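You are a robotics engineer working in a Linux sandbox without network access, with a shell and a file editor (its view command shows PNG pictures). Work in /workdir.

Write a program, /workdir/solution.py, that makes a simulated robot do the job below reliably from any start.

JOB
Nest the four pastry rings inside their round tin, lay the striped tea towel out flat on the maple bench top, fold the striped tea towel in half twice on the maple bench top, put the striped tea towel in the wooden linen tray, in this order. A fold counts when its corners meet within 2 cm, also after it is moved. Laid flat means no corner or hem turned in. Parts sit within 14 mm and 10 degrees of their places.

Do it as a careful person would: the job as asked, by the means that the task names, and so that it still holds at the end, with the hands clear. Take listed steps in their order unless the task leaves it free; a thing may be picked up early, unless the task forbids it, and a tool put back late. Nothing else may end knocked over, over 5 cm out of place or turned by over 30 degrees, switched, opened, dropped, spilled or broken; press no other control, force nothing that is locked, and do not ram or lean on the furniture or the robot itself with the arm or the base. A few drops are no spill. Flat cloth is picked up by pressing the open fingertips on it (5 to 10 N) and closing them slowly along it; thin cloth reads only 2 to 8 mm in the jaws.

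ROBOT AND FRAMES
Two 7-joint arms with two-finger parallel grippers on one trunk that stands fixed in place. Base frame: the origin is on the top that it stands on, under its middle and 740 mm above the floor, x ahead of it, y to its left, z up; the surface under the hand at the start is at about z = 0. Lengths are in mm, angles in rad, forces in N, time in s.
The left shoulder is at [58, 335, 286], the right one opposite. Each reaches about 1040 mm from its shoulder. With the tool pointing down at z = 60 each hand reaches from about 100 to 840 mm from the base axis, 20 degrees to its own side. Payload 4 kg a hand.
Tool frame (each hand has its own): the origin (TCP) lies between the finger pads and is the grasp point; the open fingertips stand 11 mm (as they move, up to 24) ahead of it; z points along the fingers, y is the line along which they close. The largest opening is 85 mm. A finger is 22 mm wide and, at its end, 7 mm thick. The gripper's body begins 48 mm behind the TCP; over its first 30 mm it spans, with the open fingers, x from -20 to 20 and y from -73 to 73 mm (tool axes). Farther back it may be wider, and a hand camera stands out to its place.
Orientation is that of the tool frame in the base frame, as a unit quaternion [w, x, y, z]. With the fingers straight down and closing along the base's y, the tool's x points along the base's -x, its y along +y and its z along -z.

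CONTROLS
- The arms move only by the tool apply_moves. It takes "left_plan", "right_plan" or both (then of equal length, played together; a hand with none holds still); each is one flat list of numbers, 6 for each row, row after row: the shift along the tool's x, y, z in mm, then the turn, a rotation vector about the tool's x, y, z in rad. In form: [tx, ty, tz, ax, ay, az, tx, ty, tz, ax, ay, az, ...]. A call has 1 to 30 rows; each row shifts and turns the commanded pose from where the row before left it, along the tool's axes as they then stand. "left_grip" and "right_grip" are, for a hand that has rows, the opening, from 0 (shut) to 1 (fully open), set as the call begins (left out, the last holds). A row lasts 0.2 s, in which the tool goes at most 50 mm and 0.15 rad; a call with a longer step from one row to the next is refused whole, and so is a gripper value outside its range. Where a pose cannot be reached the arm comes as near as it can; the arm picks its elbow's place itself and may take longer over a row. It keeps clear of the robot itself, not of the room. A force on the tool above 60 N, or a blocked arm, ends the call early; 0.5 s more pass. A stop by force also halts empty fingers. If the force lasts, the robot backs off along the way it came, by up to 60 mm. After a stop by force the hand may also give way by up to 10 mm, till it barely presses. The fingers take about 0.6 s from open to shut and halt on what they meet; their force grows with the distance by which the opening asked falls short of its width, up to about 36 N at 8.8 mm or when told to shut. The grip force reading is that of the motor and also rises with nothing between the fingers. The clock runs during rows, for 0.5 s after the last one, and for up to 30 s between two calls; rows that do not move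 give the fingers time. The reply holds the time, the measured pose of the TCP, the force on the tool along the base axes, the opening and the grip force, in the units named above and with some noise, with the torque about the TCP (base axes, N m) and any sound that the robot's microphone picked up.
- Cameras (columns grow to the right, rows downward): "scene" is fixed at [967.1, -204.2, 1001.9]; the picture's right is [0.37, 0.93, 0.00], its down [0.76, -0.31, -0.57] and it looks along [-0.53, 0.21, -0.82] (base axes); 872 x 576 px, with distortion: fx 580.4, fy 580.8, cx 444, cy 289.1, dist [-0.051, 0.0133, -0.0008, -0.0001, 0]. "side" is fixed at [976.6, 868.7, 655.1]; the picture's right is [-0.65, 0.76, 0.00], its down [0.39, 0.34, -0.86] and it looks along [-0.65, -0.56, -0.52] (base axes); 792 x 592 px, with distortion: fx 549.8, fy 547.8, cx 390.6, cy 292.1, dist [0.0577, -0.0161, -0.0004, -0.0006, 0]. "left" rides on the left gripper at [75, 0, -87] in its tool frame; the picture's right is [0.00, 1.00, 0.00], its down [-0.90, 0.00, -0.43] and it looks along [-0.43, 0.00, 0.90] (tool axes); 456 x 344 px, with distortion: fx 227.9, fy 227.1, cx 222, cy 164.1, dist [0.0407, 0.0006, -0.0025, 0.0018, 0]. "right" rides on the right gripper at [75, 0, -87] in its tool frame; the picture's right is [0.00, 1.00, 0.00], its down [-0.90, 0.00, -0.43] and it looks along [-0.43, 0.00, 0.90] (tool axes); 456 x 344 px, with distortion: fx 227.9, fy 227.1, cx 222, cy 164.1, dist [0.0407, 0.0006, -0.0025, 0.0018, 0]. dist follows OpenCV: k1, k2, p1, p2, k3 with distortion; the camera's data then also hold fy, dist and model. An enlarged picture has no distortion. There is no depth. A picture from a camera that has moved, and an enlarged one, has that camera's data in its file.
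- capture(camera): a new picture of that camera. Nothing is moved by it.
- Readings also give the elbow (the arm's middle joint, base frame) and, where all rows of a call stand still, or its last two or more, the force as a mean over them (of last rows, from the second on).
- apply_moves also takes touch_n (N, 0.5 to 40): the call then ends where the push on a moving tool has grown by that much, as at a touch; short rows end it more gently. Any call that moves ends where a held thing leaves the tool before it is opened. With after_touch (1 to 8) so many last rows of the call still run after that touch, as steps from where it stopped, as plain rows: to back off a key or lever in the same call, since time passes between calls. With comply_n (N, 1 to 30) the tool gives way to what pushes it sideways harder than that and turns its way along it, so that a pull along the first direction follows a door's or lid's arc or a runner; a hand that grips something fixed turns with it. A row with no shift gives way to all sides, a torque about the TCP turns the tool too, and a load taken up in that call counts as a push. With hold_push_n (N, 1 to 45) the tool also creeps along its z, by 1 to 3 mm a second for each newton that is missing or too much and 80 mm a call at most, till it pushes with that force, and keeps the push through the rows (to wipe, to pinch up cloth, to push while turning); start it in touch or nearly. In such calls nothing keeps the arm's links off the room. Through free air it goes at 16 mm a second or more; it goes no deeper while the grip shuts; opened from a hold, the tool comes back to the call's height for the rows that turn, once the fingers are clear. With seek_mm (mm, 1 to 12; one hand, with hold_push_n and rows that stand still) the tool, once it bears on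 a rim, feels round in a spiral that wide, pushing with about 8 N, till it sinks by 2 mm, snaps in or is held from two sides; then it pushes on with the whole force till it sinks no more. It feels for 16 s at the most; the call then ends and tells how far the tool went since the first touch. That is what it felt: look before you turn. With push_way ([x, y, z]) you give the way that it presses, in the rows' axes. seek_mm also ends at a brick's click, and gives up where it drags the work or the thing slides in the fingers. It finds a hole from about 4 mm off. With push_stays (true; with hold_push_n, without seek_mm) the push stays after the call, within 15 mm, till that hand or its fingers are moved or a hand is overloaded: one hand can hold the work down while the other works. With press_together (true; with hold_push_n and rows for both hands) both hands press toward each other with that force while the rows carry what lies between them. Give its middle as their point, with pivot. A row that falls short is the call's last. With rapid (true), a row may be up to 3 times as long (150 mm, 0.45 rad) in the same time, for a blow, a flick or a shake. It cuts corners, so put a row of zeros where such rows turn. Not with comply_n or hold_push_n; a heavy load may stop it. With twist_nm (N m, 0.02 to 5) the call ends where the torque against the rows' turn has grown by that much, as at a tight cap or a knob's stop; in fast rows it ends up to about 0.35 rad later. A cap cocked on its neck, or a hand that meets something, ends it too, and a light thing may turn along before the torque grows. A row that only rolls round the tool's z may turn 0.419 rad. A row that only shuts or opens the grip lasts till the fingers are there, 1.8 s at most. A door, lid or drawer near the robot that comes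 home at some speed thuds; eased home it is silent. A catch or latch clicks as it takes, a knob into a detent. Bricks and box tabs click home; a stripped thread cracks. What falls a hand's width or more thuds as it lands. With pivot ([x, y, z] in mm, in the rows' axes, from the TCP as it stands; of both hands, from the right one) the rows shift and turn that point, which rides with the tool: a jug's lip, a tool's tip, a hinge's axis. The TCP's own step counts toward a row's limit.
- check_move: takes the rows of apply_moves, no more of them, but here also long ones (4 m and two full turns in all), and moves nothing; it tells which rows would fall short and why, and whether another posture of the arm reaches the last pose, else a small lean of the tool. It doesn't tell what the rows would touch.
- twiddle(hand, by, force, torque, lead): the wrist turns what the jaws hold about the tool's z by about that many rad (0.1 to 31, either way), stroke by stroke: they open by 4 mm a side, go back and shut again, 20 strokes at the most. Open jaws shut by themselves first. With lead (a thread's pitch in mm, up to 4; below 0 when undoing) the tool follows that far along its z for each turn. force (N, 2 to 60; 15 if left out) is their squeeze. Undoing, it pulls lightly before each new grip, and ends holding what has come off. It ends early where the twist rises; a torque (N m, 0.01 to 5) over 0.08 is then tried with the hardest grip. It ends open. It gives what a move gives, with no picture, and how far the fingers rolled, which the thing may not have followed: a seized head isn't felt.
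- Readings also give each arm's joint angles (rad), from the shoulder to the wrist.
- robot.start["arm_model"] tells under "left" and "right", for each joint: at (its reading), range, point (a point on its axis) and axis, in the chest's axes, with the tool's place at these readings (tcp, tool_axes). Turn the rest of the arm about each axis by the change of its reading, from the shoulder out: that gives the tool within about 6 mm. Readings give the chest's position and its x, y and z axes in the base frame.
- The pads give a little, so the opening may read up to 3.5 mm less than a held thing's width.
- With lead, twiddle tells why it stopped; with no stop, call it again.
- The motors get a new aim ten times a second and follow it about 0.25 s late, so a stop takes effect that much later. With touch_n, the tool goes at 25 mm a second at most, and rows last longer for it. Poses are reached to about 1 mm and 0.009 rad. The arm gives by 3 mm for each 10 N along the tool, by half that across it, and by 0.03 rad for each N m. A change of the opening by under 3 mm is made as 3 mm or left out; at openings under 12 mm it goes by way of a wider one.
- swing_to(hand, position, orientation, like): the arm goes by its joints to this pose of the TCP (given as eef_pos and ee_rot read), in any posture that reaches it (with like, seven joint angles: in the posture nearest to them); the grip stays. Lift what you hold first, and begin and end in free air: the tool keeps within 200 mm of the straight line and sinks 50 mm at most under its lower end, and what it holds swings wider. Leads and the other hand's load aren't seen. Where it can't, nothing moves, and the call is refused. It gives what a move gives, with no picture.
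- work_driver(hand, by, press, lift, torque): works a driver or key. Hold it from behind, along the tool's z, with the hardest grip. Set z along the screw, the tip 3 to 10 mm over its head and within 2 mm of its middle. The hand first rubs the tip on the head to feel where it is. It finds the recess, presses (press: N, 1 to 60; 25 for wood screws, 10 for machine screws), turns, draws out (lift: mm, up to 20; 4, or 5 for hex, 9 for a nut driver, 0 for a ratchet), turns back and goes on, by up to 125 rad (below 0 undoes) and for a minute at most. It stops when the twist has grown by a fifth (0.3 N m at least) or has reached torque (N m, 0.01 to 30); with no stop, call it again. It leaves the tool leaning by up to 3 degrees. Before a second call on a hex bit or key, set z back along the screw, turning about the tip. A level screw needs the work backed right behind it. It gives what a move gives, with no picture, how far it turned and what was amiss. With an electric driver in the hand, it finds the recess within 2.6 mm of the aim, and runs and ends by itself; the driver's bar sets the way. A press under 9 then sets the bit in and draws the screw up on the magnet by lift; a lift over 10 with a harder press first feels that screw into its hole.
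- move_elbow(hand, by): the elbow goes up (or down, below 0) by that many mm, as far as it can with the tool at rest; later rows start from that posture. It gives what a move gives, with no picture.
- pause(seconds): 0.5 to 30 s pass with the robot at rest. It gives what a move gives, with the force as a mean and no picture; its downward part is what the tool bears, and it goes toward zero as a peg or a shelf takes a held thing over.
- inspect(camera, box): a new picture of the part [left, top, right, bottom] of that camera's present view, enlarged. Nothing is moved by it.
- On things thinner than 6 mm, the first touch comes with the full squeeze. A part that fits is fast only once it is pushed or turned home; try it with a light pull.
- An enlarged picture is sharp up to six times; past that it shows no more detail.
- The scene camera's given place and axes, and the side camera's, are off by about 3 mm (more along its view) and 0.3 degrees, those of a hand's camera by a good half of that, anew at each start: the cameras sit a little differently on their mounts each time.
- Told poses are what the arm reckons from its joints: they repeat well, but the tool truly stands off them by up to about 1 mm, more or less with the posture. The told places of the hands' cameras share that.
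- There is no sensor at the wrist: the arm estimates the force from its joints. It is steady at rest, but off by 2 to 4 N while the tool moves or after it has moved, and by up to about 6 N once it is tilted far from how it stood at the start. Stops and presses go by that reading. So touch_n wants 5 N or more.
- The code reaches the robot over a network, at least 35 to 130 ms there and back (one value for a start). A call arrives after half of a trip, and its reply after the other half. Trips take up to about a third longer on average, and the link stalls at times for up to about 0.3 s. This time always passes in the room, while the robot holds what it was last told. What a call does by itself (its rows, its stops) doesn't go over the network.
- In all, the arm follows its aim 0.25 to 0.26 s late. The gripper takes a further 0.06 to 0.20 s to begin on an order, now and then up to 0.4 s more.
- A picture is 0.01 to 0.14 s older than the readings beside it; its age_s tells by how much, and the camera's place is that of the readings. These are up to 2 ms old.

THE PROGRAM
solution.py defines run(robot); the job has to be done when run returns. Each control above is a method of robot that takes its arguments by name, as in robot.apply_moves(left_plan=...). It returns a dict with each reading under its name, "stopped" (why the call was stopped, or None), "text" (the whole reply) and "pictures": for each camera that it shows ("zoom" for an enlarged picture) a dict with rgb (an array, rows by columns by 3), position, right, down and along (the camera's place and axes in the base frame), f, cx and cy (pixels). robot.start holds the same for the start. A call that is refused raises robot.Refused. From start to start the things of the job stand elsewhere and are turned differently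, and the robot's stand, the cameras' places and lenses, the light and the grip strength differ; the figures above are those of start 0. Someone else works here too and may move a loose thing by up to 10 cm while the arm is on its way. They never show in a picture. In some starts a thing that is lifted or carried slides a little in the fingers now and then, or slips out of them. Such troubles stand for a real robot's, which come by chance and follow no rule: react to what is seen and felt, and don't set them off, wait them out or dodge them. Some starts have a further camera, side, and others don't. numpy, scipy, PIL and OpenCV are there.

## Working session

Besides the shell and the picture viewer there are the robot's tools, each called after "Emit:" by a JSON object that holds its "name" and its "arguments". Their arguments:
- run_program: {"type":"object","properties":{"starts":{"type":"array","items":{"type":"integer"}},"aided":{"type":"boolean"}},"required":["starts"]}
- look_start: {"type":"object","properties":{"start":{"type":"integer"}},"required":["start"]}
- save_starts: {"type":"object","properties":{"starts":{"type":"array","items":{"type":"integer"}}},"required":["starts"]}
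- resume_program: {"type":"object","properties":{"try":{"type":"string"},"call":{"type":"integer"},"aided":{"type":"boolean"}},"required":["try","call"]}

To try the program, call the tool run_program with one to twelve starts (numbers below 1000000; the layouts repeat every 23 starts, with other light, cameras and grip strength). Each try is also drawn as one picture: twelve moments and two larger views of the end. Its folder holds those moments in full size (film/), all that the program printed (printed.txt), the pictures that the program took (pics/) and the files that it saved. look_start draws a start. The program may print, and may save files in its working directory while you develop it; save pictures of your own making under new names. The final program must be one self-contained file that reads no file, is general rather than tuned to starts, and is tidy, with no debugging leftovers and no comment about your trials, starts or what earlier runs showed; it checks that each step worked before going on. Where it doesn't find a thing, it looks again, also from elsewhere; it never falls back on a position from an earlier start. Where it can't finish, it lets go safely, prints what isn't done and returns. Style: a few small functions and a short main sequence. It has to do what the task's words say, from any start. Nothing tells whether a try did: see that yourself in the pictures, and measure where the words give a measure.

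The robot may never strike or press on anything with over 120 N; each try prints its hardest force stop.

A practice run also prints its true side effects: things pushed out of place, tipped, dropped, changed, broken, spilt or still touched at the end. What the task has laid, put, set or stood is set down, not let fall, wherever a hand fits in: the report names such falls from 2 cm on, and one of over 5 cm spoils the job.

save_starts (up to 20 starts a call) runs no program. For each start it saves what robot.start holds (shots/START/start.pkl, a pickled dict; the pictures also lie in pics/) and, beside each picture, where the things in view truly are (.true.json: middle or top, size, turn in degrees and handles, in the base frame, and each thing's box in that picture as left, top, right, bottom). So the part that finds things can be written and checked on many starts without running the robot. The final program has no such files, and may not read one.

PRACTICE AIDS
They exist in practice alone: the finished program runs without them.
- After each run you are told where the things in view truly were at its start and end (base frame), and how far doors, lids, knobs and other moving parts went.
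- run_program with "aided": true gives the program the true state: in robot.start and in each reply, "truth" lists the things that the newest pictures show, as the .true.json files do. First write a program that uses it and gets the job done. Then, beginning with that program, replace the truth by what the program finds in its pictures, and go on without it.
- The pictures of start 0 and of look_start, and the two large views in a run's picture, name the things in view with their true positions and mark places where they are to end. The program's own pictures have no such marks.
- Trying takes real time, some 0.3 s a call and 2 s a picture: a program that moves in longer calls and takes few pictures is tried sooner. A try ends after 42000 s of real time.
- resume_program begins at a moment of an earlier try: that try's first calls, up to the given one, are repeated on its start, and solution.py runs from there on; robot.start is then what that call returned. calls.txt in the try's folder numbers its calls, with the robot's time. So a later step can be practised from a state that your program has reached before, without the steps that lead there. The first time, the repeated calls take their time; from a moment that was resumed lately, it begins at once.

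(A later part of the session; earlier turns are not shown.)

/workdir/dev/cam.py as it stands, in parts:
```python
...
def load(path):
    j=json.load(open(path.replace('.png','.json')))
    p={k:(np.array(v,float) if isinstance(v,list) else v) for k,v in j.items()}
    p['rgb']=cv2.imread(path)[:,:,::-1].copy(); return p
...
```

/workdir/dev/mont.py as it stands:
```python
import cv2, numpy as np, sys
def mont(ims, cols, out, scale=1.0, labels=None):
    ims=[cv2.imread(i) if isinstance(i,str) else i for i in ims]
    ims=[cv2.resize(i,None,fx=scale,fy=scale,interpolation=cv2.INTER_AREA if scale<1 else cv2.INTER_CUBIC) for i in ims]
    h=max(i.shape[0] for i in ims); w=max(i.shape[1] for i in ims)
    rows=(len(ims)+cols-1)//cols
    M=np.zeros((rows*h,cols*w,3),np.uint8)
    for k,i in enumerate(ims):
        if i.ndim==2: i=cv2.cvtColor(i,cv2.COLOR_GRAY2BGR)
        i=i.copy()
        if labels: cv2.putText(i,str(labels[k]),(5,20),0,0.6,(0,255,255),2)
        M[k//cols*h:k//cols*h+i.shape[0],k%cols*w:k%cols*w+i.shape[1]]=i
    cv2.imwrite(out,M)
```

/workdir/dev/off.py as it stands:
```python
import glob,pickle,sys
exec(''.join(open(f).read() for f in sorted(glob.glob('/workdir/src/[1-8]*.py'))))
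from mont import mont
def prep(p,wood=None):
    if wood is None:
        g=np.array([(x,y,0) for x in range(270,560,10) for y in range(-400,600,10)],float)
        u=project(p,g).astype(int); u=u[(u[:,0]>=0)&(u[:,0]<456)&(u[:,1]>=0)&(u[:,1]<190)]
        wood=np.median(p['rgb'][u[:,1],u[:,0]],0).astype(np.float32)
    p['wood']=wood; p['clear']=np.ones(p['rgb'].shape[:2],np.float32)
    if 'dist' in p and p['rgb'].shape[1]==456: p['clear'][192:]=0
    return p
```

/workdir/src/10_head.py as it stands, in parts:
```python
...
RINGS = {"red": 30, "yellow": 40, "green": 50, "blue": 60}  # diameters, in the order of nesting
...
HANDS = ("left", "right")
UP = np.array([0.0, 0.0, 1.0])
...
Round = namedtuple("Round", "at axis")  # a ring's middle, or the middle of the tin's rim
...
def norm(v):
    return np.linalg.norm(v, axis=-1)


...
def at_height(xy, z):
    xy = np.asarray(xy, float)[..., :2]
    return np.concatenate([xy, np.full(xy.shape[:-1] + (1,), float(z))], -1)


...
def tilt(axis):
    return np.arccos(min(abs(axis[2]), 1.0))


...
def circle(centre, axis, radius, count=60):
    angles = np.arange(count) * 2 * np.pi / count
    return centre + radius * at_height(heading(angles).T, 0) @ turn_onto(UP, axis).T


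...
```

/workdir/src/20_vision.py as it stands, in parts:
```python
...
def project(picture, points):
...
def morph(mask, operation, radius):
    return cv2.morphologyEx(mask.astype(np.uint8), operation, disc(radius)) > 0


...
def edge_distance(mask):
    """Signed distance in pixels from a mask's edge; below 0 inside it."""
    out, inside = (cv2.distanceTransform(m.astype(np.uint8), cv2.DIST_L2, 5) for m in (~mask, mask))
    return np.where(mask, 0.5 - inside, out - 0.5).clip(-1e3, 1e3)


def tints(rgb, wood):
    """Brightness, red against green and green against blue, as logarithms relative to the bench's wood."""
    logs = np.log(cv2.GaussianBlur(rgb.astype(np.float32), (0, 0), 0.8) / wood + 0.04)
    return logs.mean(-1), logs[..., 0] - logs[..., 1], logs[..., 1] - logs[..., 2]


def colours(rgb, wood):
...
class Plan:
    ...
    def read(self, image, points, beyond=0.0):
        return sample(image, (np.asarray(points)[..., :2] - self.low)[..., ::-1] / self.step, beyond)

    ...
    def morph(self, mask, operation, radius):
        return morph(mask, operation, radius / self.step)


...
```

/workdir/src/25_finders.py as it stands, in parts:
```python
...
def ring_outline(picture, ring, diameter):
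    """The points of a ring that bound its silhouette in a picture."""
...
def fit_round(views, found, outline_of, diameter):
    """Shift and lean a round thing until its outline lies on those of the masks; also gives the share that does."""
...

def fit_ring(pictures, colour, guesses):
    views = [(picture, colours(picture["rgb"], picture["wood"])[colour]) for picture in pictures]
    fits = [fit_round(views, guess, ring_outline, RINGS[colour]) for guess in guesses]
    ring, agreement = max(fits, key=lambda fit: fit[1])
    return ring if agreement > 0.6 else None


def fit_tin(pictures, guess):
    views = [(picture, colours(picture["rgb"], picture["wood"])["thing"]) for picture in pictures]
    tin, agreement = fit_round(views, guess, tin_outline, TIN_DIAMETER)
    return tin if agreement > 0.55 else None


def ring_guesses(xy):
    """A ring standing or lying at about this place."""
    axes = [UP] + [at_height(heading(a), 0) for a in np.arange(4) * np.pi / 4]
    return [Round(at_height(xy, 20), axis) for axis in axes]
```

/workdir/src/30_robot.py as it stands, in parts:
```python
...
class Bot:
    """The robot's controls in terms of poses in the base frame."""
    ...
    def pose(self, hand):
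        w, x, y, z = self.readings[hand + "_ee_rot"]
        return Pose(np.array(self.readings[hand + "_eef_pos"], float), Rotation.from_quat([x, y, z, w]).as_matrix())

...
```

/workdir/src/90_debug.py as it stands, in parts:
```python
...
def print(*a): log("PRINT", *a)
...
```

Emit:
{"name": "run_program", "arguments": {"starts": [0,2,5,6,7,11,13,14,16,17,18,22], "aided": true}}

```text
start 0: the program ran to its end; ended at 24 s after 25 calls; force stops 0; side effects: none; picture: runs/010_start0/film.png
truly, at the start (base frame, mm): shallow round tin middle [479.0, 573.0, 17.0], turned -174.0 degrees; red pastry ring middle [385.0, 536.0, 24.0], turned 173.0 degrees; yellow pastry ring middle [321.0, 442.0, 24.0], turned -51.0 degrees; green pastry ring middle [510.0, 436.0, 24.0], turned 55.0 degrees; blue pastry ring middle [417.0, 372.0, 21.0], turned 25.0 degrees; striped tea towel middle [318.0, 198.0, 26.0], its own corners [[311.0, 229.0, 1.0], [217.0, 121.0, 1.0], [327.0, 126.0, 35.0], [450.0, 309.0, 1.0]], 20% lying open; maple bench top top [182.0, 130.0, 0.0], turned 90.0 degrees; wooden linen tray top [341.0, -292.0, 6.0], turned 97.0 degrees; long drying board middle [372.0, 478.0, 5.0], turned 96.0 degrees; wooden linen tray middle [341.0, -292.0, 15.0], turned 97.0 degrees
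truly, at the end (base frame, mm): shallow round tin middle [479.0, 573.0, 17.0], turned -174.0 degrees; red pastry ring middle [385.0, 536.0, 24.0], turned 173.0 degrees; yellow pastry ring middle [321.0, 442.0, 24.0], turned -51.0 degrees; green pastry ring middle [510.0, 436.0, 24.0], turned 55.0 degrees; blue pastry ring middle [417.0, 372.0, 21.0], turned 25.0 degrees; striped tea towel middle [318.0, 198.0, 26.0], its own corners [[311.0, 229.0, 1.0], [217.0, 121.0, 1.0], [327.0, 126.0, 35.0], [450.0, 309.0, 1.0]], 20% lying open; maple bench top top [182.0, 130.0, 0.0], turned 90.0 degrees; wooden linen tray top [341.0, -292.0, 6.0], turned 97.0 degrees; long drying board middle [372.0, 478.0, 5.0], turned 96.0 degrees; wooden linen tray middle [341.0, -292.0, 15.0], turned 97.0 degrees

start 2: the program ran to its end; ended at 28 s after 25 calls; force stops 0; side effects: none; picture: runs/010_start2/film.png
truly, at the start (base frame, mm): shallow round tin middle [544.0, 508.0, 16.0], turned -163.0 degrees; red pastry ring middle [349.0, 565.0, 24.0], turned 66.0 degrees; yellow pastry ring middle [352.0, 317.0, 14.0], turned 0.0 degrees; green pastry ring middle [455.0, 568.0, 24.0], turned 174.0 degrees; blue pastry ring middle [302.0, 387.0, 20.0], turned 4.0 degrees; striped tea towel middle [325.0, 169.0, 21.0], its own corners [[327.0, 208.0, 1.0], [250.0, 66.0, 1.0], [356.0, 114.0, 28.0], [439.0, 319.0, 2.0]], 21% lying open; maple bench top top [182.0, 130.0, 0.0], turned 90.0 degrees; wooden linen tray top [372.0, -275.0, 6.0], turned 107.0 degrees; long drying board middle [402.0, 500.0, 5.0], turned 90.0 degrees; wooden linen tray middle [372.0, -275.0, 15.0], turned 107.0 degrees
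truly, at the end (base frame, mm): shallow round tin middle [544.0, 508.0, 16.0], turned -163.0 degrees; red pastry ring middle [349.0, 565.0, 24.0], turned 66.0 degrees; yellow pastry ring middle [352.0, 317.0, 14.0], turned 0.0 degrees; green pastry ring middle [455.0, 568.0, 24.0], turned 174.0 degrees; blue pastry ring middle [302.0, 387.0, 20.0], turned 4.0 degrees; striped tea towel middle [325.0, 169.0, 21.0], its own corners [[327.0, 208.0, 1.0], [250.0, 66.0, 1.0], [356.0, 114.0, 28.0], [439.0, 319.0, 2.0]], 21% lying open; maple bench top top [182.0, 130.0, 0.0], turned 90.0 degrees; wooden linen tray top [372.0, -275.0, 6.0], turned 107.0 degrees; long drying board middle [402.0, 500.0, 5.0], turned 90.0 degrees; wooden linen tray middle [372.0, -275.0, 15.0], turned 107.0 degrees; cream bakery box right lid wing middle [305.0, 262.0, -308.0], turned to 0.0 degrees (shut 90.0, open 0.0)
truly, parts that move: cream bakery box right lid wing turns from 90 (shut) to 0 (open) degrees: 0 at the start, 0 to 0 on the way, 0 at the end

start 5: the program ran to its end; ended at 24 s after 25 calls; force stops 0; side effects: none; picture: runs/010_start5/film.png
truly, at the start (base frame, mm): shallow round tin middle [483.0, 432.0, 17.0], turned -108.0 degrees; red pastry ring middle [486.0, 353.0, 24.0], turned 164.0 degrees; yellow pastry ring middle [341.0, 401.0, 24.0], turned 30.0 degrees; green pastry ring middle [360.0, 476.0, 24.0], turned 65.0 degrees; blue pastry ring middle [407.0, 302.0, 20.0], turned 65.0 degrees; striped tea towel middle [395.0, 109.0, 22.0], its own corners [[381.0, 131.0, 1.0], [287.0, 35.0, 1.0], [411.0, 46.0, 33.0], [539.0, 222.0, 2.0]], 22% lying open; maple bench top top [182.0, 80.0, 0.0], turned 90.0 degrees; wooden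 linen tray top [371.0, -344.0, 6.0], turned 90.0 degrees; long drying board middle [418.0, 418.0, 5.0], turned 91.0 degrees; wooden linen tray middle [371.0, -344.0, 15.0], turned 90.0 degrees
truly, at the end (base frame, mm): shallow round tin middle [483.0, 432.0, 17.0], turned -108.0 degrees; red pastry ring middle [486.0, 353.0, 24.0], turned 164.0 degrees; yellow pastry ring middle [341.0, 401.0, 24.0], turned 30.0 degrees; green pastry ring middle [360.0, 476.0, 24.0], turned 65.0 degrees; blue pastry ring middle [407.0, 302.0, 20.0], turned 65.0 degrees; striped tea towel middle [395.0, 109.0, 22.0], its own corners [[381.0, 131.0, 1.0], [287.0, 35.0, 1.0], [411.0, 46.0, 33.0], [539.0, 222.0, 2.0]], 22% lying open; maple bench top top [182.0, 80.0, 0.0], turned 90.0 degrees; wooden linen tray top [371.0, -344.0, 6.0], turned 90.0 degrees; long drying board middle [418.0, 418.0, 5.0], turned 91.0 degrees; wooden linen tray middle [371.0, -344.0, 15.0], turned 90.0 degrees

start 6: the program ran to its end; ended at 25 s after 22 calls; force stops 0; side effects: none; picture: runs/010_start6/film.png
truly, at the start (base frame, mm): shallow round tin middle [525.0, 359.0, 17.0], turned 51.0 degrees; red pastry ring middle [503.0, 475.0, 24.0], turned 75.0 degrees; yellow pastry ring middle [424.0, 257.0, 14.0], turned 148.0 degrees; green pastry ring middle [291.0, 371.0, 24.0], turned 67.0 degrees; blue pastry ring middle [403.0, 344.0, 24.0], turned -90.0 degrees; striped tea towel middle [392.0, 94.0, 22.0], its own corners [[398.0, 135.0, 1.0], [319.0, -7.0, 1.0], [425.0, 41.0, 26.0], [500.0, 243.0, 2.0]], 21% lying open; maple bench top top [182.0, 30.0, 0.0], turned 90.0 degrees; wooden linen tray top [346.0, -391.0, 6.0], turned 93.0 degrees; long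 drying board middle [408.0, 392.0, 5.0], turned 90.0 degrees
truly, at the end (base frame, mm): shallow round tin middle [525.0, 359.0, 17.0], turned 51.0 degrees; red pastry ring middle [503.0, 475.0, 24.0], turned 75.0 degrees; yellow pastry ring middle [424.0, 257.0, 14.0], turned 148.0 degrees; green pastry ring middle [291.0, 371.0, 24.0], turned 67.0 degrees; blue pastry ring middle [403.0, 344.0, 24.0], turned -90.0 degrees; striped tea towel middle [392.0, 94.0, 22.0], its own corners [[398.0, 135.0, 1.0], [319.0, -7.0, 1.0], [425.0, 41.0, 26.0], [500.0, 243.0, 2.0]], 21% lying open; maple bench top top [182.0, 30.0, 0.0], turned 90.0 degrees; wooden linen tray top [346.0, -391.0, 6.0], turned 93.0 degrees; long drying board middle [408.0, 392.0, 5.0], turned 90.0 degrees; wooden linen tray middle [346.0, -391.0, 15.0], turned 93.0 degrees

start 7: the program ran to its end; ended at 26 s after 25 calls; force stops 0; side effects: none; picture: runs/010_start7/film.png
truly, at the start (base frame, mm): shallow round tin middle [503.0, 343.0, 17.0], turned 96.0 degrees; red pastry ring middle [461.0, 523.0, 15.0], turned -1.0 degrees; yellow pastry ring middle [435.0, 196.0, 14.0], turned -126.0 degrees; green pastry ring middle [376.0, 483.0, 24.0], turned -85.0 degrees; blue pastry ring middle [379.0, 396.0, 24.0], turned -111.0 degrees; striped tea towel middle [338.0, -10.0, 24.0], its own corners [[323.0, 20.0, 1.0], [244.0, -87.0, 1.0], [351.0, -76.0, 23.0], [467.0, 91.0, 1.0]], 19% lying open; maple bench top top [182.0, 30.0, 0.0], turned 90.0 degrees; wooden linen tray top [329.0, -374.0, 6.0], turned 71.0 degrees; long drying board middle [402.0, 400.0, 5.0], turned 90.0 degrees
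truly, at the end (base frame, mm): shallow round tin middle [503.0, 343.0, 17.0], turned 96.0 degrees; red pastry ring middle [461.0, 523.0, 15.0], turned -1.0 degrees; yellow pastry ring middle [435.0, 196.0, 14.0], turned -126.0 degrees; green pastry ring middle [376.0, 483.0, 24.0], turned -85.0 degrees; blue pastry ring middle [379.0, 396.0, 24.0], turned -111.0 degrees; striped tea towel middle [338.0, -10.0, 24.0], its own corners [[323.0, 20.0, 1.0], [244.0, -87.0, 1.0], [351.0, -76.0, 23.0], [467.0, 91.0, 1.0]], 19% lying open; maple bench top top [182.0, 30.0, 0.0], turned 90.0 degrees; wooden linen tray top [329.0, -374.0, 6.0], turned 71.0 degrees; long drying board middle [402.0, 400.0, 5.0], turned 90.0 degrees; wooden linen tray middle [329.0, -374.0, 15.0], turned 71.0 degrees

start 11: the program ran to its end; ended at 25 s after 25 calls; force stops 0; side effects: none; picture: runs/010_start11/film.png
truly, at the start (base frame, mm): shallow round tin middle [510.0, 376.0, 17.0], turned -44.0 degrees; red pastry ring middle [448.0, 524.0, 15.0], turned 176.0 degrees; yellow pastry ring middle [351.0, 255.0, 14.0], turned -152.0 degrees; green pastry ring middle [312.0, 448.0, 24.0], turned -90.0 degrees; blue pastry ring middle [451.0, 211.0, 14.0], turned -89.0 degrees; striped tea towel middle [380.0, -18.0, 21.0], its own corners [[374.0, 23.0, 5.0], [291.0, -113.0, 1.0], [405.0, -75.0, 18.0], [507.0, 107.0, 2.0]], 19% lying open; maple bench top top [182.0, 30.0, 0.0], turned 90.0 degrees; wooden linen tray top [331.0, -372.0, 6.0], turned 79.0 degrees; long drying board middle [402.0, 400.0, 5.0], turned 90.0 degrees
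truly, at the end (base frame, mm): shallow round tin middle [510.0, 376.0, 17.0], turned -44.0 degrees; red pastry ring middle [448.0, 524.0, 15.0], turned 176.0 degrees; yellow pastry ring middle [351.0, 255.0, 14.0], turned -152.0 degrees; green pastry ring middle [312.0, 448.0, 24.0], turned -90.0 degrees; blue pastry ring middle [451.0, 211.0, 14.0], turned -89.0 degrees; striped tea towel middle [380.0, -18.0, 21.0], its own corners [[374.0, 23.0, 5.0], [291.0, -113.0, 1.0], [405.0, -75.0, 18.0], [507.0, 107.0, 2.0]], 19% lying open; maple bench top top [182.0, 30.0, 0.0], turned 90.0 degrees; wooden linen tray top [331.0, -372.0, 6.0], turned 79.0 degrees; long drying board middle [402.0, 400.0, 5.0], turned 90.0 degrees; wooden linen tray middle [331.0, -372.0, 15.0], turned 79.0 degrees

start 13: the program ran to its end; ended at 26 s after 25 calls; force stops 0; side effects: none; picture: runs/010_start13/film.png
truly, at the start (base frame, mm): shallow round tin middle [514.0, 484.0, 17.0], turned 54.0 degrees; red pastry ring middle [296.0, 480.0, 24.0], turned 123.0 degrees; yellow pastry ring middle [404.0, 349.0, 14.0], turned 87.0 degrees; green pastry ring middle [327.0, 559.0, 24.0], turned -43.0 degrees; blue pastry ring middle [398.0, 455.0, 24.0], turned -89.0 degrees; striped tea towel middle [370.0, 170.0, 20.0], its own corners [[366.0, 205.0, 1.0], [277.0, 84.0, 1.0], [393.0, 112.0, 22.0], [502.0, 294.0, 1.0]], 20% lying open; maple bench top top [182.0, 130.0, 0.0], turned 90.0 degrees; wooden linen tray top [374.0, -285.0, 6.0], turned 83.0 degrees; long drying board middle [403.0, 503.0, 5.0], turned 91.0 degrees
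truly, at the end (base frame, mm): shallow round tin middle [514.0, 484.0, 17.0], turned 54.0 degrees; red pastry ring middle [296.0, 480.0, 24.0], turned 123.0 degrees; yellow pastry ring middle [404.0, 349.0, 14.0], turned 87.0 degrees; green pastry ring middle [327.0, 559.0, 24.0], turned -43.0 degrees; blue pastry ring middle [398.0, 455.0, 24.0], turned -89.0 degrees; striped tea towel middle [370.0, 170.0, 20.0], its own corners [[366.0, 205.0, 1.0], [277.0, 84.0, 1.0], [393.0, 112.0, 22.0], [502.0, 294.0, 1.0]], 20% lying open; maple bench top top [182.0, 130.0, 0.0], turned 90.0 degrees; wooden linen tray top [374.0, -285.0, 6.0], turned 83.0 degrees; long drying board middle [403.0, 503.0, 5.0], turned 91.0 degrees; wooden linen tray middle [374.0, -285.0, 15.0], turned 83.0 degrees

start 14: the program ran to its end; ended at 26 s after 25 calls; force stops 0; side effects: none; picture: runs/010_start14/film.png
truly, at the start (base frame, mm): shallow round tin middle [504.0, 477.0, 17.0], turned 77.0 degrees; red pastry ring middle [288.0, 527.0, 24.0], turned -24.0 degrees; yellow pastry ring middle [332.0, 460.0, 24.0], turned 54.0 degrees; green pastry ring middle [318.0, 597.0, 24.0], turned -27.0 degrees; blue pastry ring middle [343.0, 296.0, 14.0], turned -105.0 degrees; striped tea towel middle [347.0, 204.0, 21.0], its own corners [[351.0, 244.0, 1.0], [239.0, 131.0, 1.0], [353.0, 134.0, 20.0], [507.0, 300.0, 2.0]], 21% lying open; maple bench top top [182.0, 130.0, 0.0], turned 90.0 degrees; wooden linen tray top [381.0, -271.0, 6.0], turned 91.0 degrees; long drying board middle [388.0, 507.0, 5.0], turned 91.0 degrees; wooden linen tray middle [381.0, -271.0, 15.0], turned 91.0 degrees
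truly, at the end (base frame, mm): shallow round tin middle [504.0, 477.0, 17.0], turned 77.0 degrees; red pastry ring middle [288.0, 527.0, 24.0], turned -24.0 degrees; yellow pastry ring middle [332.0, 460.0, 24.0], turned 54.0 degrees; green pastry ring middle [318.0, 597.0, 24.0], turned -27.0 degrees; blue pastry ring middle [343.0, 296.0, 14.0], turned -105.0 degrees; striped tea towel middle [347.0, 204.0, 21.0], its own corners [[351.0, 244.0, 1.0], [239.0, 131.0, 1.0], [353.0, 134.0, 20.0], [507.0, 300.0, 2.0]], 21% lying open; maple bench top top [182.0, 130.0, 0.0], turned 90.0 degrees; wooden linen tray top [381.0, -271.0, 6.0], turned 91.0 degrees; long drying board middle [388.0, 507.0, 5.0], turned 91.0 degrees; cream bakery box right lid wing middle [305.0, 262.0, -308.0], turned to 0.0 degrees (shut 90.0, open 0.0); wooden linen tray middle [381.0, -271.0, 15.0], turned 91.0 degrees; cream bakery box right back ear middle [315.0, 166.0, -308.0], turned to 0.0 degrees (shut 90.0, open 0.0); cream bakery box lid middle [212.0, 260.0, -308.0], turned to 0.0 degrees (shut 90.0, open 0.0)
truly, parts that move: small pan clasp turns from 0 (shut) to 90 (open) degrees: 90 at the start, 90 to 90 on the way, 90 at the end; cream bakery box lid flap turns from 90 (shut) to 0 (open) degrees: 0 at the start, 0 to 0 on the way, 0 at the end; cream bakery box right lid wing turns from 90 (shut) to 0 (open) degrees: 0 at the start, 0 to 0 on the way, 0 at the end; cream bakery box lid turns from 90 (shut) to 0 (open) degrees: 0 at the start, 0 to 0 on the way, 0 at the end; cream bakery box right back ear turns from 90 (shut) to 0 (open) degrees: 0 at the start, 0 to 0 on the way, 0 at the end

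start 16: the program ran to its end; ended at 22 s after 25 calls; force stops 0; side effects: none; picture: runs/010_start16/film.png
truly, at the start (base frame, mm): shallow round tin middle [441.0, 631.0, 17.0], turned -177.0 degrees; red pastry ring middle [464.0, 482.0, 24.0], turned 76.0 degrees; yellow pastry ring middle [342.0, 415.0, 20.0], turned 106.0 degrees; green pastry ring middle [294.0, 567.0, 24.0], turned -79.0 degrees; blue pastry ring middle [395.0, 489.0, 24.0], turned -79.0 degrees; striped tea towel middle [323.0, 188.0, 23.0], its own corners [[332.0, 223.0, 1.0], [259.0, 82.0, 2.0], [349.0, 130.0, 31.0], [436.0, 328.0, 2.0]], 20% lying open; maple bench top top [182.0, 180.0, 0.0], turned 90.0 degrees; wooden linen tray top [360.0, -210.0, 6.0], turned 102.0 degrees; long drying board middle [391.0, 537.0, 5.0], turned 101.0 degrees; wooden linen tray middle [360.0, -210.0, 15.0], turned 102.0 degrees
truly, at the end (base frame, mm): shallow round tin middle [441.0, 631.0, 17.0], turned -177.0 degrees; red pastry ring middle [464.0, 482.0, 24.0], turned 76.0 degrees; yellow pastry ring middle [342.0, 415.0, 20.0], turned 106.0 degrees; green pastry ring middle [294.0, 567.0, 24.0], turned -79.0 degrees; blue pastry ring middle [395.0, 489.0, 24.0], turned -79.0 degrees; striped tea towel middle [323.0, 188.0, 23.0], its own corners [[332.0, 223.0, 1.0], [259.0, 82.0, 2.0], [349.0, 130.0, 31.0], [436.0, 328.0, 2.0]], 20% lying open; maple bench top top [182.0, 180.0, 0.0], turned 90.0 degrees; wooden linen tray top [360.0, -210.0, 6.0], turned 102.0 degrees; long drying board middle [391.0, 537.0, 5.0], turned 101.0 degrees; small pan clasp middle [286.0, 614.0, -282.0], turned to 90.0 degrees (shut 0.0, open 90.0)
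truly, parts that move: small pan clasp turns from 0 (shut) to 90 (open) degrees: 90 at the start, 90 to 90 on the way, 90 at the end; cream bakery box lid flap turns from 90 (shut) to 0 (open) degrees: 0 at the start, 0 to 0 on the way, 0 at the end; cream bakery box right lid wing turns from 90 (shut) to 0 (open) degrees: 0 at the start, 0 to 0 on the way, 0 at the end; cream bakery box lid turns from 90 (shut) to 0 (open) degrees: 0 at the start, 0 to 0 on the way, 0 at the end

start 17: the program ran to its end; ended at 28 s after 25 calls; force stops 0; side effects: none; picture: runs/010_start17/film.png
truly, at the start (base frame, mm): shallow round tin middle [527.0, 342.0, 16.0], turned 88.0 degrees; red pastry ring middle [485.0, 476.0, 24.0], turned -34.0 degrees; yellow pastry ring middle [322.0, 215.0, 14.0], turned 177.0 degrees; green pastry ring middle [323.0, 453.0, 24.0], turned -75.0 degrees; blue pastry ring middle [406.0, 318.0, 24.0], turned 106.0 degrees; striped tea towel middle [352.0, 15.0, 20.0], its own corners [[363.0, 50.0, 1.0], [254.0, -54.0, 1.0], [362.0, -36.0, 34.0], [492.0, 111.0, 1.0]], 20% lying open; maple bench top top [182.0, 30.0, 0.0], turned 90.0 degrees; wooden linen tray top [328.0, -408.0, 6.0], turned 85.0 degrees; long drying board middle [388.0, 405.0, 5.0], turned 88.0 degrees
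truly, at the end (base frame, mm): shallow round tin middle [527.0, 342.0, 16.0], turned 88.0 degrees; red pastry ring middle [485.0, 476.0, 24.0], turned -34.0 degrees; yellow pastry ring middle [322.0, 215.0, 14.0], turned 177.0 degrees; green pastry ring middle [323.0, 453.0, 24.0], turned -75.0 degrees; blue pastry ring middle [406.0, 318.0, 24.0], turned 106.0 degrees; striped tea towel middle [352.0, 15.0, 20.0], its own corners [[363.0, 50.0, 1.0], [254.0, -54.0, 1.0], [362.0, -36.0, 34.0], [492.0, 111.0, 1.0]], 20% lying open; maple bench top top [182.0, 30.0, 0.0], turned 90.0 degrees; wooden linen tray top [328.0, -408.0, 6.0], turned 85.0 degrees; long drying board middle [388.0, 405.0, 5.0], turned 88.0 degrees; wooden linen tray middle [328.0, -408.0, 15.0], turned 85.0 degrees
truly, parts that move: cream bakery box lid flap turns from 90 (shut) to 0 (open) degrees: 0 at the start, 0 to 0 on the way, 0 at the end; cream bakery box right lid wing turns from 90 (shut) to 0 (open) degrees: 0 at the start, 0 to 0 on the way, 0 at the end; cream bakery box lid turns from 90 (shut) to 0 (open) degrees: 0 at the start, 0 to 0 on the way, 0 at the end

start 18: the program ran to its end; ended at 26 s after 25 calls; force stops 0; side effects: none; picture: runs/010_start18/film.png
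truly, at the start (base frame, mm): shallow round tin middle [514.0, 453.0, 17.0], turned -152.0 degrees; red pastry ring middle [389.0, 571.0, 24.0], turned 55.0 degrees; yellow pastry ring middle [414.0, 388.0, 14.0], turned -3.0 degrees; green pastry ring middle [504.0, 603.0, 21.0], turned -45.0 degrees; blue pastry ring middle [405.0, 456.0, 24.0], turned -94.0 degrees; striped tea towel middle [343.0, 176.0, 22.0], its own corners [[353.0, 207.0, 1.0], [237.0, 103.0, 2.0], [345.0, 110.0, 31.0], [495.0, 275.0, 1.0]], 20% lying open; maple bench top top [182.0, 130.0, 0.0], turned 90.0 degrees; wooden linen tray top [337.0, -253.0, 6.0], turned 93.0 degrees; long drying board middle [413.0, 504.0, 5.0], turned 86.0 degrees; wooden linen tray middle [337.0, -253.0, 15.0], turned 93.0 degrees
truly, at the end (base frame, mm): shallow round tin middle [514.0, 453.0, 17.0], turned -152.0 degrees; red pastry ring middle [389.0, 571.0, 24.0], turned 55.0 degrees; yellow pastry ring middle [414.0, 388.0, 14.0], turned -3.0 degrees; green pastry ring middle [504.0, 603.0, 21.0], turned -45.0 degrees; blue pastry ring middle [405.0, 456.0, 24.0], turned -94.0 degrees; striped tea towel middle [343.0, 176.0, 22.0], its own corners [[353.0, 207.0, 1.0], [237.0, 103.0, 2.0], [345.0, 110.0, 31.0], [495.0, 275.0, 1.0]], 20% lying open; maple bench top top [182.0, 130.0, 0.0], turned 90.0 degrees; wooden linen tray top [337.0, -253.0, 6.0], turned 93.0 degrees; long drying board middle [413.0, 504.0, 5.0], turned 86.0 degrees; wooden linen tray middle [337.0, -253.0, 15.0], turned 93.0 degrees

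start 22: the program ran to its end; ended at 25 s after 25 calls; force stops 0; side effects: none; picture: runs/010_start22/film.png
truly, at the start (base frame, mm): shallow round tin middle [508.0, 513.0, 17.0], turned 87.0 degrees; red pastry ring middle [411.0, 540.0, 24.0], turned -99.0 degrees; yellow pastry ring middle [339.0, 469.0, 24.0], turned -70.0 degrees; green pastry ring middle [358.0, 603.0, 21.0], turned 163.0 degrees; blue pastry ring middle [373.0, 383.0, 21.0], turned 68.0 degrees; striped tea towel middle [361.0, 181.0, 24.0], its own corners [[351.0, 211.0, 1.0], [263.0, 95.0, 1.0], [372.0, 109.0, 34.0], [483.0, 313.0, 2.0]], 20% lying open; wooden linen tray top [330.0, -294.0, 6.0], turned 94.0 degrees; long drying board middle [408.0, 490.0, 5.0], turned 81.0 degrees
truly, at the end (base frame, mm): shallow round tin middle [508.0, 513.0, 17.0], turned 87.0 degrees; red pastry ring middle [411.0, 540.0, 24.0], turned -99.0 degrees; yellow pastry ring middle [339.0, 469.0, 24.0], turned -70.0 degrees; green pastry ring middle [358.0, 603.0, 21.0], turned 163.0 degrees; blue pastry ring middle [373.0, 383.0, 21.0], turned 68.0 degrees; striped tea towel middle [361.0, 181.0, 24.0], its own corners [[351.0, 211.0, 1.0], [263.0, 95.0, 1.0], [372.0, 109.0, 34.0], [483.0, 313.0, 2.0]], 20% lying open; maple bench top top [182.0, 130.0, 0.0], turned 90.0 degrees; wooden linen tray top [330.0, -294.0, 6.0], turned 94.0 degrees; long drying board middle [408.0, 490.0, 5.0], turned 81.0 degrees; wooden linen tray middle [330.0, -294.0, 15.0], turned 94.0 degrees; cream bakery box right lid wing middle [305.0, 262.0, -308.0], turned to 0.0 degrees (shut 90.0, open 0.0); small pan clasp middle [286.0, 564.0, -282.0], turned to 90.0 degrees (shut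 0.0, open 90.0)
truly, parts that move: small pan clasp turns from 0 (shut) to 90 (open) degrees: 90 at the start, 90 to 90 on the way, 90 at the end; cream bakery box lid flap turns from 90 (shut) to 0 (open) degrees: 0 at the start, 0 to 0 on the way, 0 at the end; cream bakery box right lid wing turns from 90 (shut) to 0 (open) degrees: 0 at the start, 0 to 0 on the way, 0 at the end
```

```bash
cd /workdir; grep -h ERR runs/010*/log.txt; cat > dev/s4.py <<'E'
import sys,json,time; sys.path.insert(0,'/workdir/dev')
from off import *
E={}
for f in sorted(glob.glob('/workdir/runs/010_*/data.pkl')):
    D=pickle.load(open(f,'rb')); out=[f.split('/')[3][4:]]
    t=[o for o in D['tin'][0][0].get('truth',[]) ] 
    views=[(p,colours(p['rgb'],p['wood'])['thing']) for p in D['tin'][0]]
    r,a=fit_round(views,Round(at_height(D['tin'][1],22),UP),tin_outline,72); out.append(f"tin z{r.at[2]:.1f} t{np.degrees(tilt(r.axis)):.0f} {a:.2f}")
    for c in RINGS:
        if c not in D: out.append('missing'); continue
        ps,at=D[c]; t=D[c+'_true'][0]
        views=[(p,colours(p['rgb'],p['wood'])[c]) for p in ps]
        fits=sorted([fit_round(views,g,ring_outline,RINGS[c]) for g in ring_guesses(at)],key=lambda f:-f[1])
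        r,a=fits[0]; other=max([b for q,b in fits if abs(q.axis@r.axis)<0.9],default=0)
        e=r.at-t['centre']; E.setdefault(c,[]).append(e)
        out.append(f"{c[0]}{np.round(e).astype(int).tolist()} t{np.degrees(tilt(r.axis)):.0f}/{t['tilt']} {a:.2f}/{other:.2f}")
    print(' | '.join(out))
for c in E: print(c,np.mean(E[c],0).round(1),np.std(E[c],0).round(1))
E
time python3 dev/s4.py
```

```text
[18|22] ERR green the left hand did not get to its goal
start0 | tin z24.0 t0 0.97 | r[0, 1, -2] t4/0 0.97/0.47 | y[0, 1, -2] t4/0 0.96/0.52 | g[0, 1, -1] t5/0 0.98/0.56 | b[1, 2, -1] t11/14 0.95/0.68
start11 | tin z23.1 t1 0.98 | r[-1, -1, -2] t88/90 0.90/0.85 | y[-2, 0, -5] t4/0 0.98/0.63 | g[-2, -2, -3] t4/0 0.98/0.56 | b[-2, 2, -3] t11/0 0.94/0.63
start13 | tin z21.8 t0 0.98 | r[-1, 0, -5] t3/0 0.97/0.44 | y[0, 1, -5] t3/0 0.97/0.57 | g[0, 1, -4] t3/0 0.99/0.70 | b[-1, 0, -4] t5/0 0.95/0.63
start14 | tin z21.9 t1 0.98 | r[1, -2, -4] t3/0 0.97/0.51 | y[-1, 0, -4] t3/0 0.98/0.50 | g[0, -1, -3] t2/0 0.98/0.72 | b[0, -2, 1] t44/0 0.62/0.57
start16 | tin z24.3 t1 0.98 | r[0, -2, -2] t4/0 0.96/0.46 | y[1, -1, -2] t17/18 0.96/0.59 | g[0, -1, -1] t4/0 0.97/0.56 | b[1, -1, -2] t6/0 0.96/0.57
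start17 | tin z23.0 t16 0.98 | r[0, 2, -2] t3/0 0.97/0.49 | y[1, 2, -3] t4/0 0.98/0.53 | g[0, 1, -1] t3/0 0.98/0.65 | b[0, 2, -2] t4/0 0.96/0.77
start18 | tin z23.6 t0 0.98 | r[0, -1, -2] t4/0 0.96/0.44 | y[0, -1, -1] t2/0 0.88/0.60 | g[0, 0, -1] t14/19 0.94/0.61 | b[0, 0, -2] t6/0 0.98/0.57
start2 | tin z21.1 t16 0.97 | r[0, 0, -4] t3/0 0.96/0.44 | y[0, 1, -4] t10/0 0.90/0.51 | g[0, 1, -3] t3/0 0.98/0.70 | b[0, 0, -3] t11/13 0.97/0.68
start22 | tin z22.3 t1 0.97 | r[-2, 0, -4] t3/0 0.97/0.48 | y[0, -2, -4] t4/0 0.98/0.53 | g[1, -1, -2] t16/19 0.97/0.52 | b[-2, 0, -3] t12/14 0.97/0.67
start5 | tin z20.7 t1 0.98 | r[-1, -5, -4] t3/0 0.92/0.42 | y[-4, -4, -5] t2/0 0.94/0.52 | g[-4, -3, -5] t4/0 0.97/0.63 | b[-5, 0, -5] t11/12 0.94/0.65
start6 | tin z20.0 t1 0.98 | r[-3, -2, -6] t4/0 0.97/0.50 | y[-2, 5, -6] t5/0 0.96/0.52 | missing | b[-4, 1, -6] t7/0 0.93/0.63
start7 | tin z24.1 t1 0.99 | r[-1, 0, -4] t87/90 0.97/0.86 | y[-1, 1, -3] t4/0 0.98/0.56 | g[-1, -1, -1] t2/0 0.99/0.66 | b[-1, 2, -2] t10/0 0.91/0.58
red [-0.7 -0.9 -3.4] [1.1 1.6 1.5]
yellow [-0.7  0.2 -3.7] [1.4 2.1 1.5]
green [-0.5 -0.4 -2.4] [1.4 1.3 1.2]
blue [-1.2  0.4 -2.7] [1.8 1.2 1.7]
real	0m23.153s
user	0m22.962s
sys	0m0.368s
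```

```bash
cd /workdir; cat > dev/s5.py <<'E'
import sys,json,time; sys.path.insert(0,'/workdir/dev')
from off import *
class R: pass
ims=[]
for i in (0,5,6,14):
    r=R(); r.start=pickle.load(open(f'/workdir/shots/{i}/start.pkl','rb')); bot=Bot(r)
    for h in HANDS:
        p=r.start['pictures'][h]; pose=bot.pose(h)
        print(i,h,np.round((p['position']-pose.at)@pose.axes,1),np.round(p['along']@pose.axes,3),p['f'],p['cx'],p['cy'])
        im=cv2.resize(p['rgb'][...,::-1],None,fx=2,fy=2,interpolation=cv2.INTER_CUBIC)
        pts=np.array([[x,s*y,11] for x in(-11,11) for y in (42.5,49.5) for s in(-1,1)])
        for u in project(p,pose.at+pts@pose.axes.T): cv2.circle(im,tuple(np.round(u*2+0.5).astype(int)),2,(0,0,255),-1)
        ims.append(im[330:560,150:750])
D=pickle.load(open('/workdir/runs/010_start14/data.pkl','rb'))
for st in (14,11):
  D=pickle.load(open(f'/workdir/runs/010_start{st}/data.pkl','rb'))
  for p in D['blue'][0]:
    im=p['rgb'][...,::-1].copy(); a=im.copy(); im[colours(p['rgb'],p['wood'])['blue']]=(255,0,255); ims.append(cv2.resize(np.hstack([a,im]),(600,226)))
mont(ims,2,'/workdir/v/a.png',1.2)
E
python3 dev/s5.py
```

```text
0 left [ 75.5   0.1 -86.7] [-0.43   0.     0.903] 227.9 222.0 164.1
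0 right [ 76.1  -0.4 -87.5] [-0.43  -0.     0.903] 227.9 222.0 164.1
5 left [ 75.4  -0.1 -86.6] [-0.43  -0.002  0.903] 227.9 222.0 164.1
5 right [ 75.6  -0.8 -87.2] [-0.429 -0.002  0.903] 227.9 222.0 164.1
6 left [ 75.    0.6 -86.6] [-0.432  0.     0.902] 227.9 222.0 164.1
6 right [ 75.4   0.5 -87.5] [-0.431 -0.     0.902] 227.9 222.0 164.1
14 left [ 74.6   0.6 -86.8] [-0.43  -0.001  0.903] 227.9 222.0 164.1
14 right [ 75.5   0.9 -87.4] [-0.43  -0.001  0.903] 227.9 222.0 164.1
```

View /workdir/v/a.png

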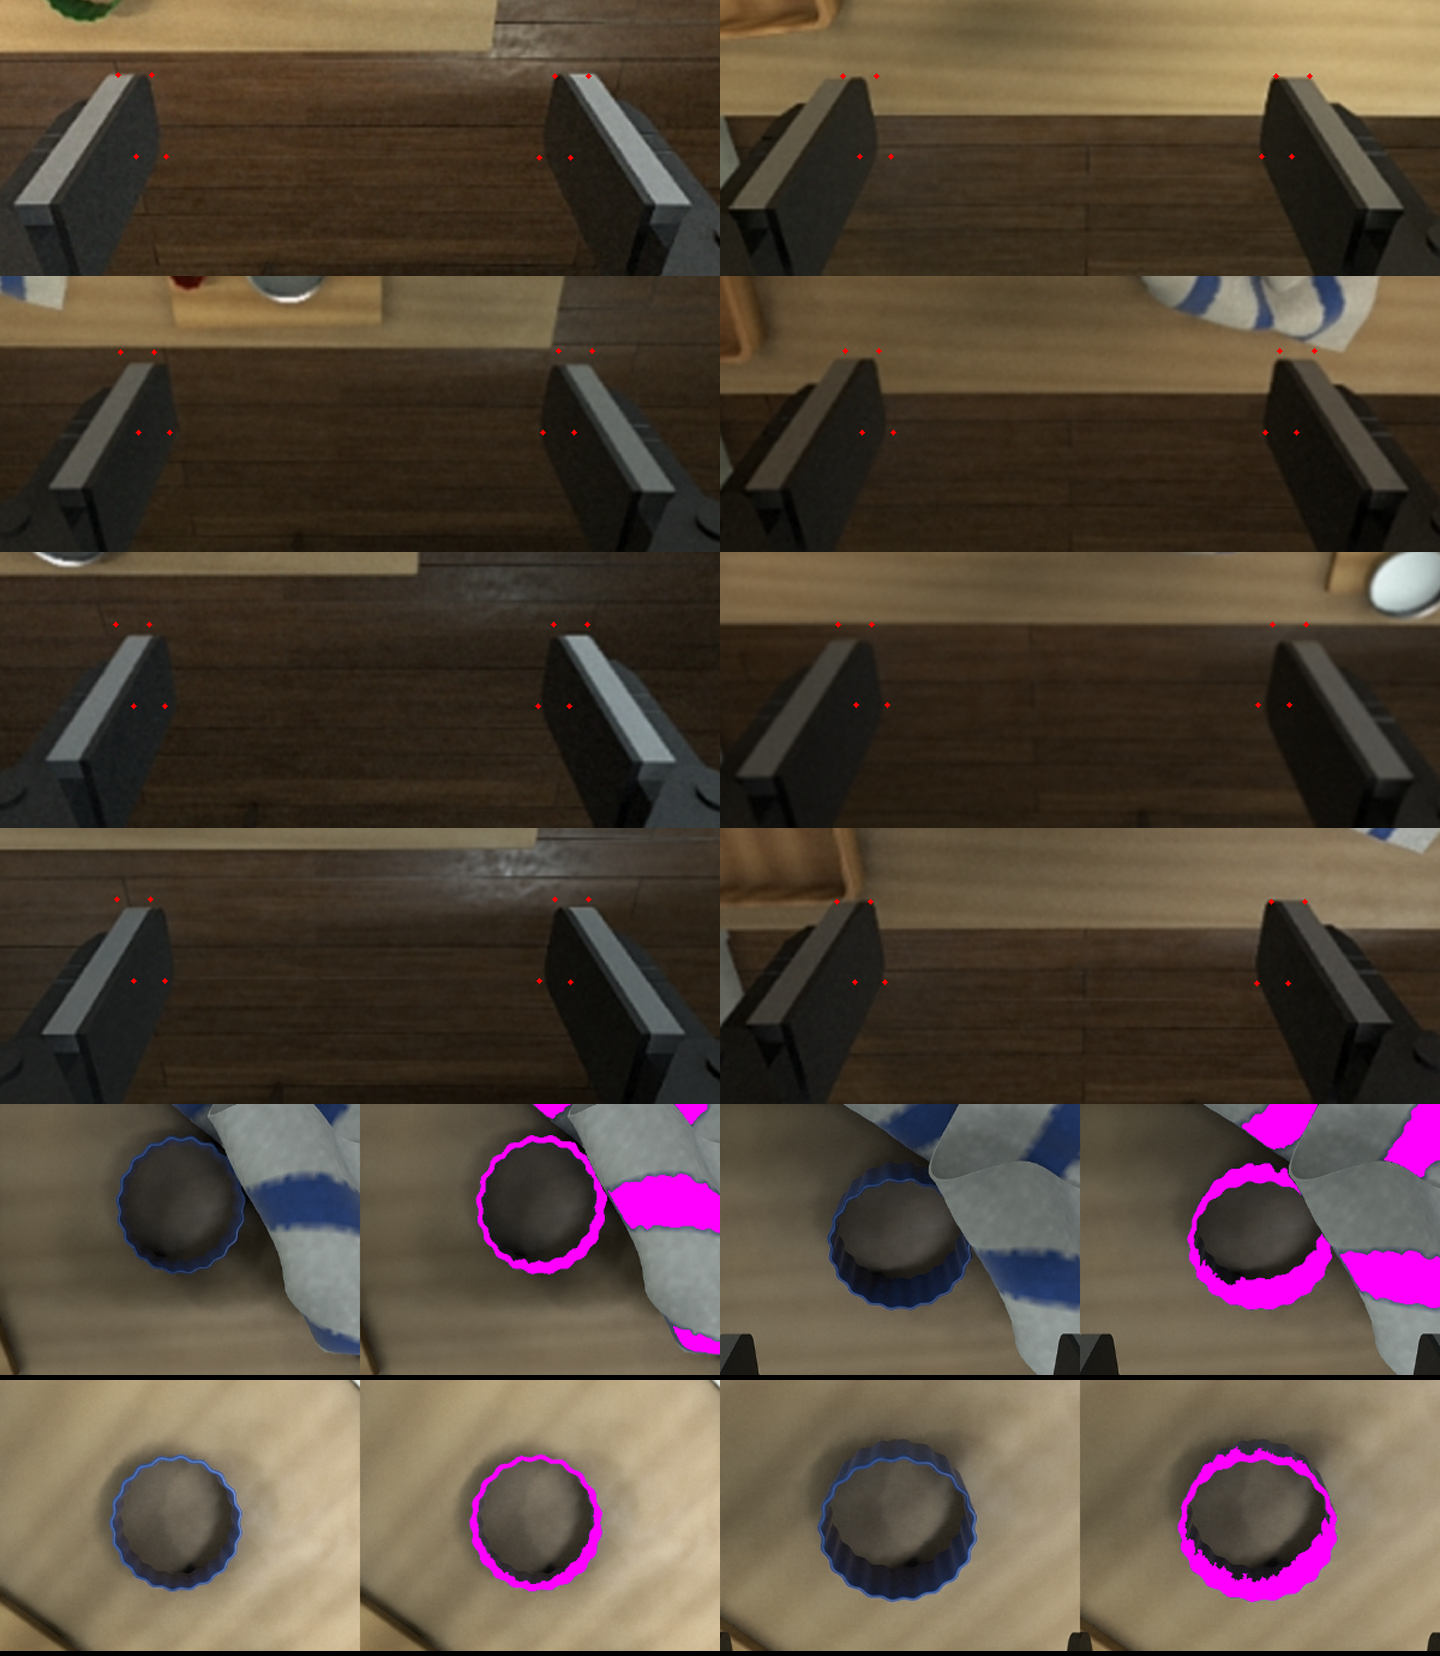

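```bash
cd /workdir; python3 - <<'E'
s=open('src/25_finders.py').read()
a=s.index('def fit_ring'); b=s.index('def fit_tin')
s=s[:a]+'''def ring_view(picture, colour, at):
    """A picture with the towel counted as hiding things, and the mask of a ring near this place."""
    masks, light = colours(picture["rgb"], picture["wood"]), tints(picture["rgb"], picture["wood"])[0]
    millimetre = picture["f"] / norm(at - picture["position"])
    white = morph(masks["grey"] & (light > -0.45), cv2.MORPH_OPEN, 3 * millimetre)
    towel = morph(morph(white, cv2.MORPH_CLOSE, 14 * millimetre), cv2.MORPH_DILATE, 3 * millimetre)
    mask = masks[colour] | (masks["grey"] & (light < -0.6) & (colour == "blue"))
    return dict(picture, clear=picture["clear"] * ~towel), mask & ~towel


def fit_ring(pictures, colour, guesses):
    views = [ring_view(picture, colour, guesses[0].at) for picture in pictures]
    fits = [fit_round(views, guess, ring_outline, RINGS[colour]) for guess in guesses]
    ring, agreement = max(fits, key=lambda fit: fit[1])
    return ring if agreement > 0.6 else None


'''+s[b:]
open('src/25_finders.py','w').write(s)
E
cat > dev/s4.py <<'E'
import sys,json,time; sys.path.insert(0,'/workdir/dev')
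from off import *
ims=[]
for f in sorted(glob.glob('/workdir/runs/010_*/data.pkl')):
    D=pickle.load(open(f,'rb')); out=[f.split('/')[3][4:]]
    for c in ('blue','yellow','red'):
        if c not in D: out.append('missing'); continue
        ps,at=D[c]; t=D[c+'_true'][0]
        views=[ring_view(p,c,at_height(at,20)) for p in ps]
        fits=sorted([fit_round(views,g,ring_outline,RINGS[c]) for g in ring_guesses(at)],key=lambda f:-f[1])
        r,a=fits[0]; other=max([b for q,b in fits if abs(q.axis@r.axis)<0.9],default=0)
        e=r.at-t['centre']
        out.append(f"{c[0]}{np.round(e).astype(int).tolist()} t{np.degrees(tilt(r.axis)):.0f}/{t['tilt']} {a:.2f}/{other:.2f}")
        if t['tilt']>80: out.append(str(np.round(r.axis,2)))
        if c=='blue' or t['tilt']>80 or f.split('/')[3][4:] in('start2',) and c=='yellow':
          for p,m in views[1:]:
            im=p['rgb'][...,::-1].copy(); im[edge_distance(m).__abs__()<0.8]=(255,0,255); im[p['clear']<0.5]//=2
            for u in project(p,ring_outline(p,r,RINGS[c])): cv2.circle(im,tuple(np.round(u).astype(int)),1,(0,255,255),-1)
            ims.append(im[40:330,70:390])
    print(' | '.join(out))
mont(ims,5,'/workdir/v/a.png')
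E
time python3 dev/s4.py
```

```text
start0 | b[1, 2, -1] t11/14 0.98/0.69 | y[0, 1, -2] t4/0 0.96/0.52 | r[0, 1, -2] t4/0 0.97/0.47
start11 | b[-2, 0, -2] t2/0 0.98/0.73 | y[-2, 0, -5] t4/0 0.98/0.63 | r[-1, -1, -2] t88/90 0.90/0.85 | [-0.08 -1.    0.04]
start13 | b[0, 0, -4] t3/0 0.96/0.70 | y[0, 1, -5] t3/0 0.97/0.57 | r[-1, 0, -5] t3/0 0.97/0.44
start14 | b[1, -1, 0] t9/0 0.86/0.73 | y[-1, 0, -4] t3/0 0.98/0.50 | r[1, -2, -4] t3/0 0.97/0.51
start16 | b[1, -1, -2] t4/0 0.97/0.60 | y[1, -1, -2] t17/18 0.96/0.59 | r[0, -2, -2] t4/0 0.96/0.46
start17 | b[0, 2, -2] t4/0 0.96/0.76 | y[1, 2, -3] t4/0 0.98/0.53 | r[0, 2, -2] t3/0 0.97/0.49
start18 | b[0, 0, -2] t4/0 0.98/0.72 | y[0, -1, -1] t2/0 0.88/0.60 | r[0, -1, -2] t4/0 0.96/0.44
start2 | b[0, 0, -3] t10/13 0.96/0.69 | y[0, 1, -4] t8/0 0.95/0.53 | r[0, 0, -4] t3/0 0.96/0.44
start22 | b[-2, 0, -3] t12/14 0.97/0.68 | y[0, -2, -4] t4/0 0.98/0.53 | r[-2, 0, -4] t3/0 0.97/0.48
start5 | b[-5, 0, -5] t9/12 0.96/0.66 | y[-4, -4, -5] t2/0 0.94/0.52 | r[-1, -5, -4] t3/0 0.92/0.42
start6 | b[-4, 1, -6] t4/0 0.96/0.74 | y[-2, 5, -6] t5/0 0.96/0.52 | r[-3, -2, -6] t4/0 0.97/0.50
start7 | b[-1, 2, -2] t10/0 0.91/0.58 | y[-1, 1, -3] t4/0 0.98/0.56 | r[-1, 0, -4] t87/90 0.97/0.86 | [0.02 1.   0.05]
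real	0m19.877s
user	0m19.900s
sys	0m0.136s
```

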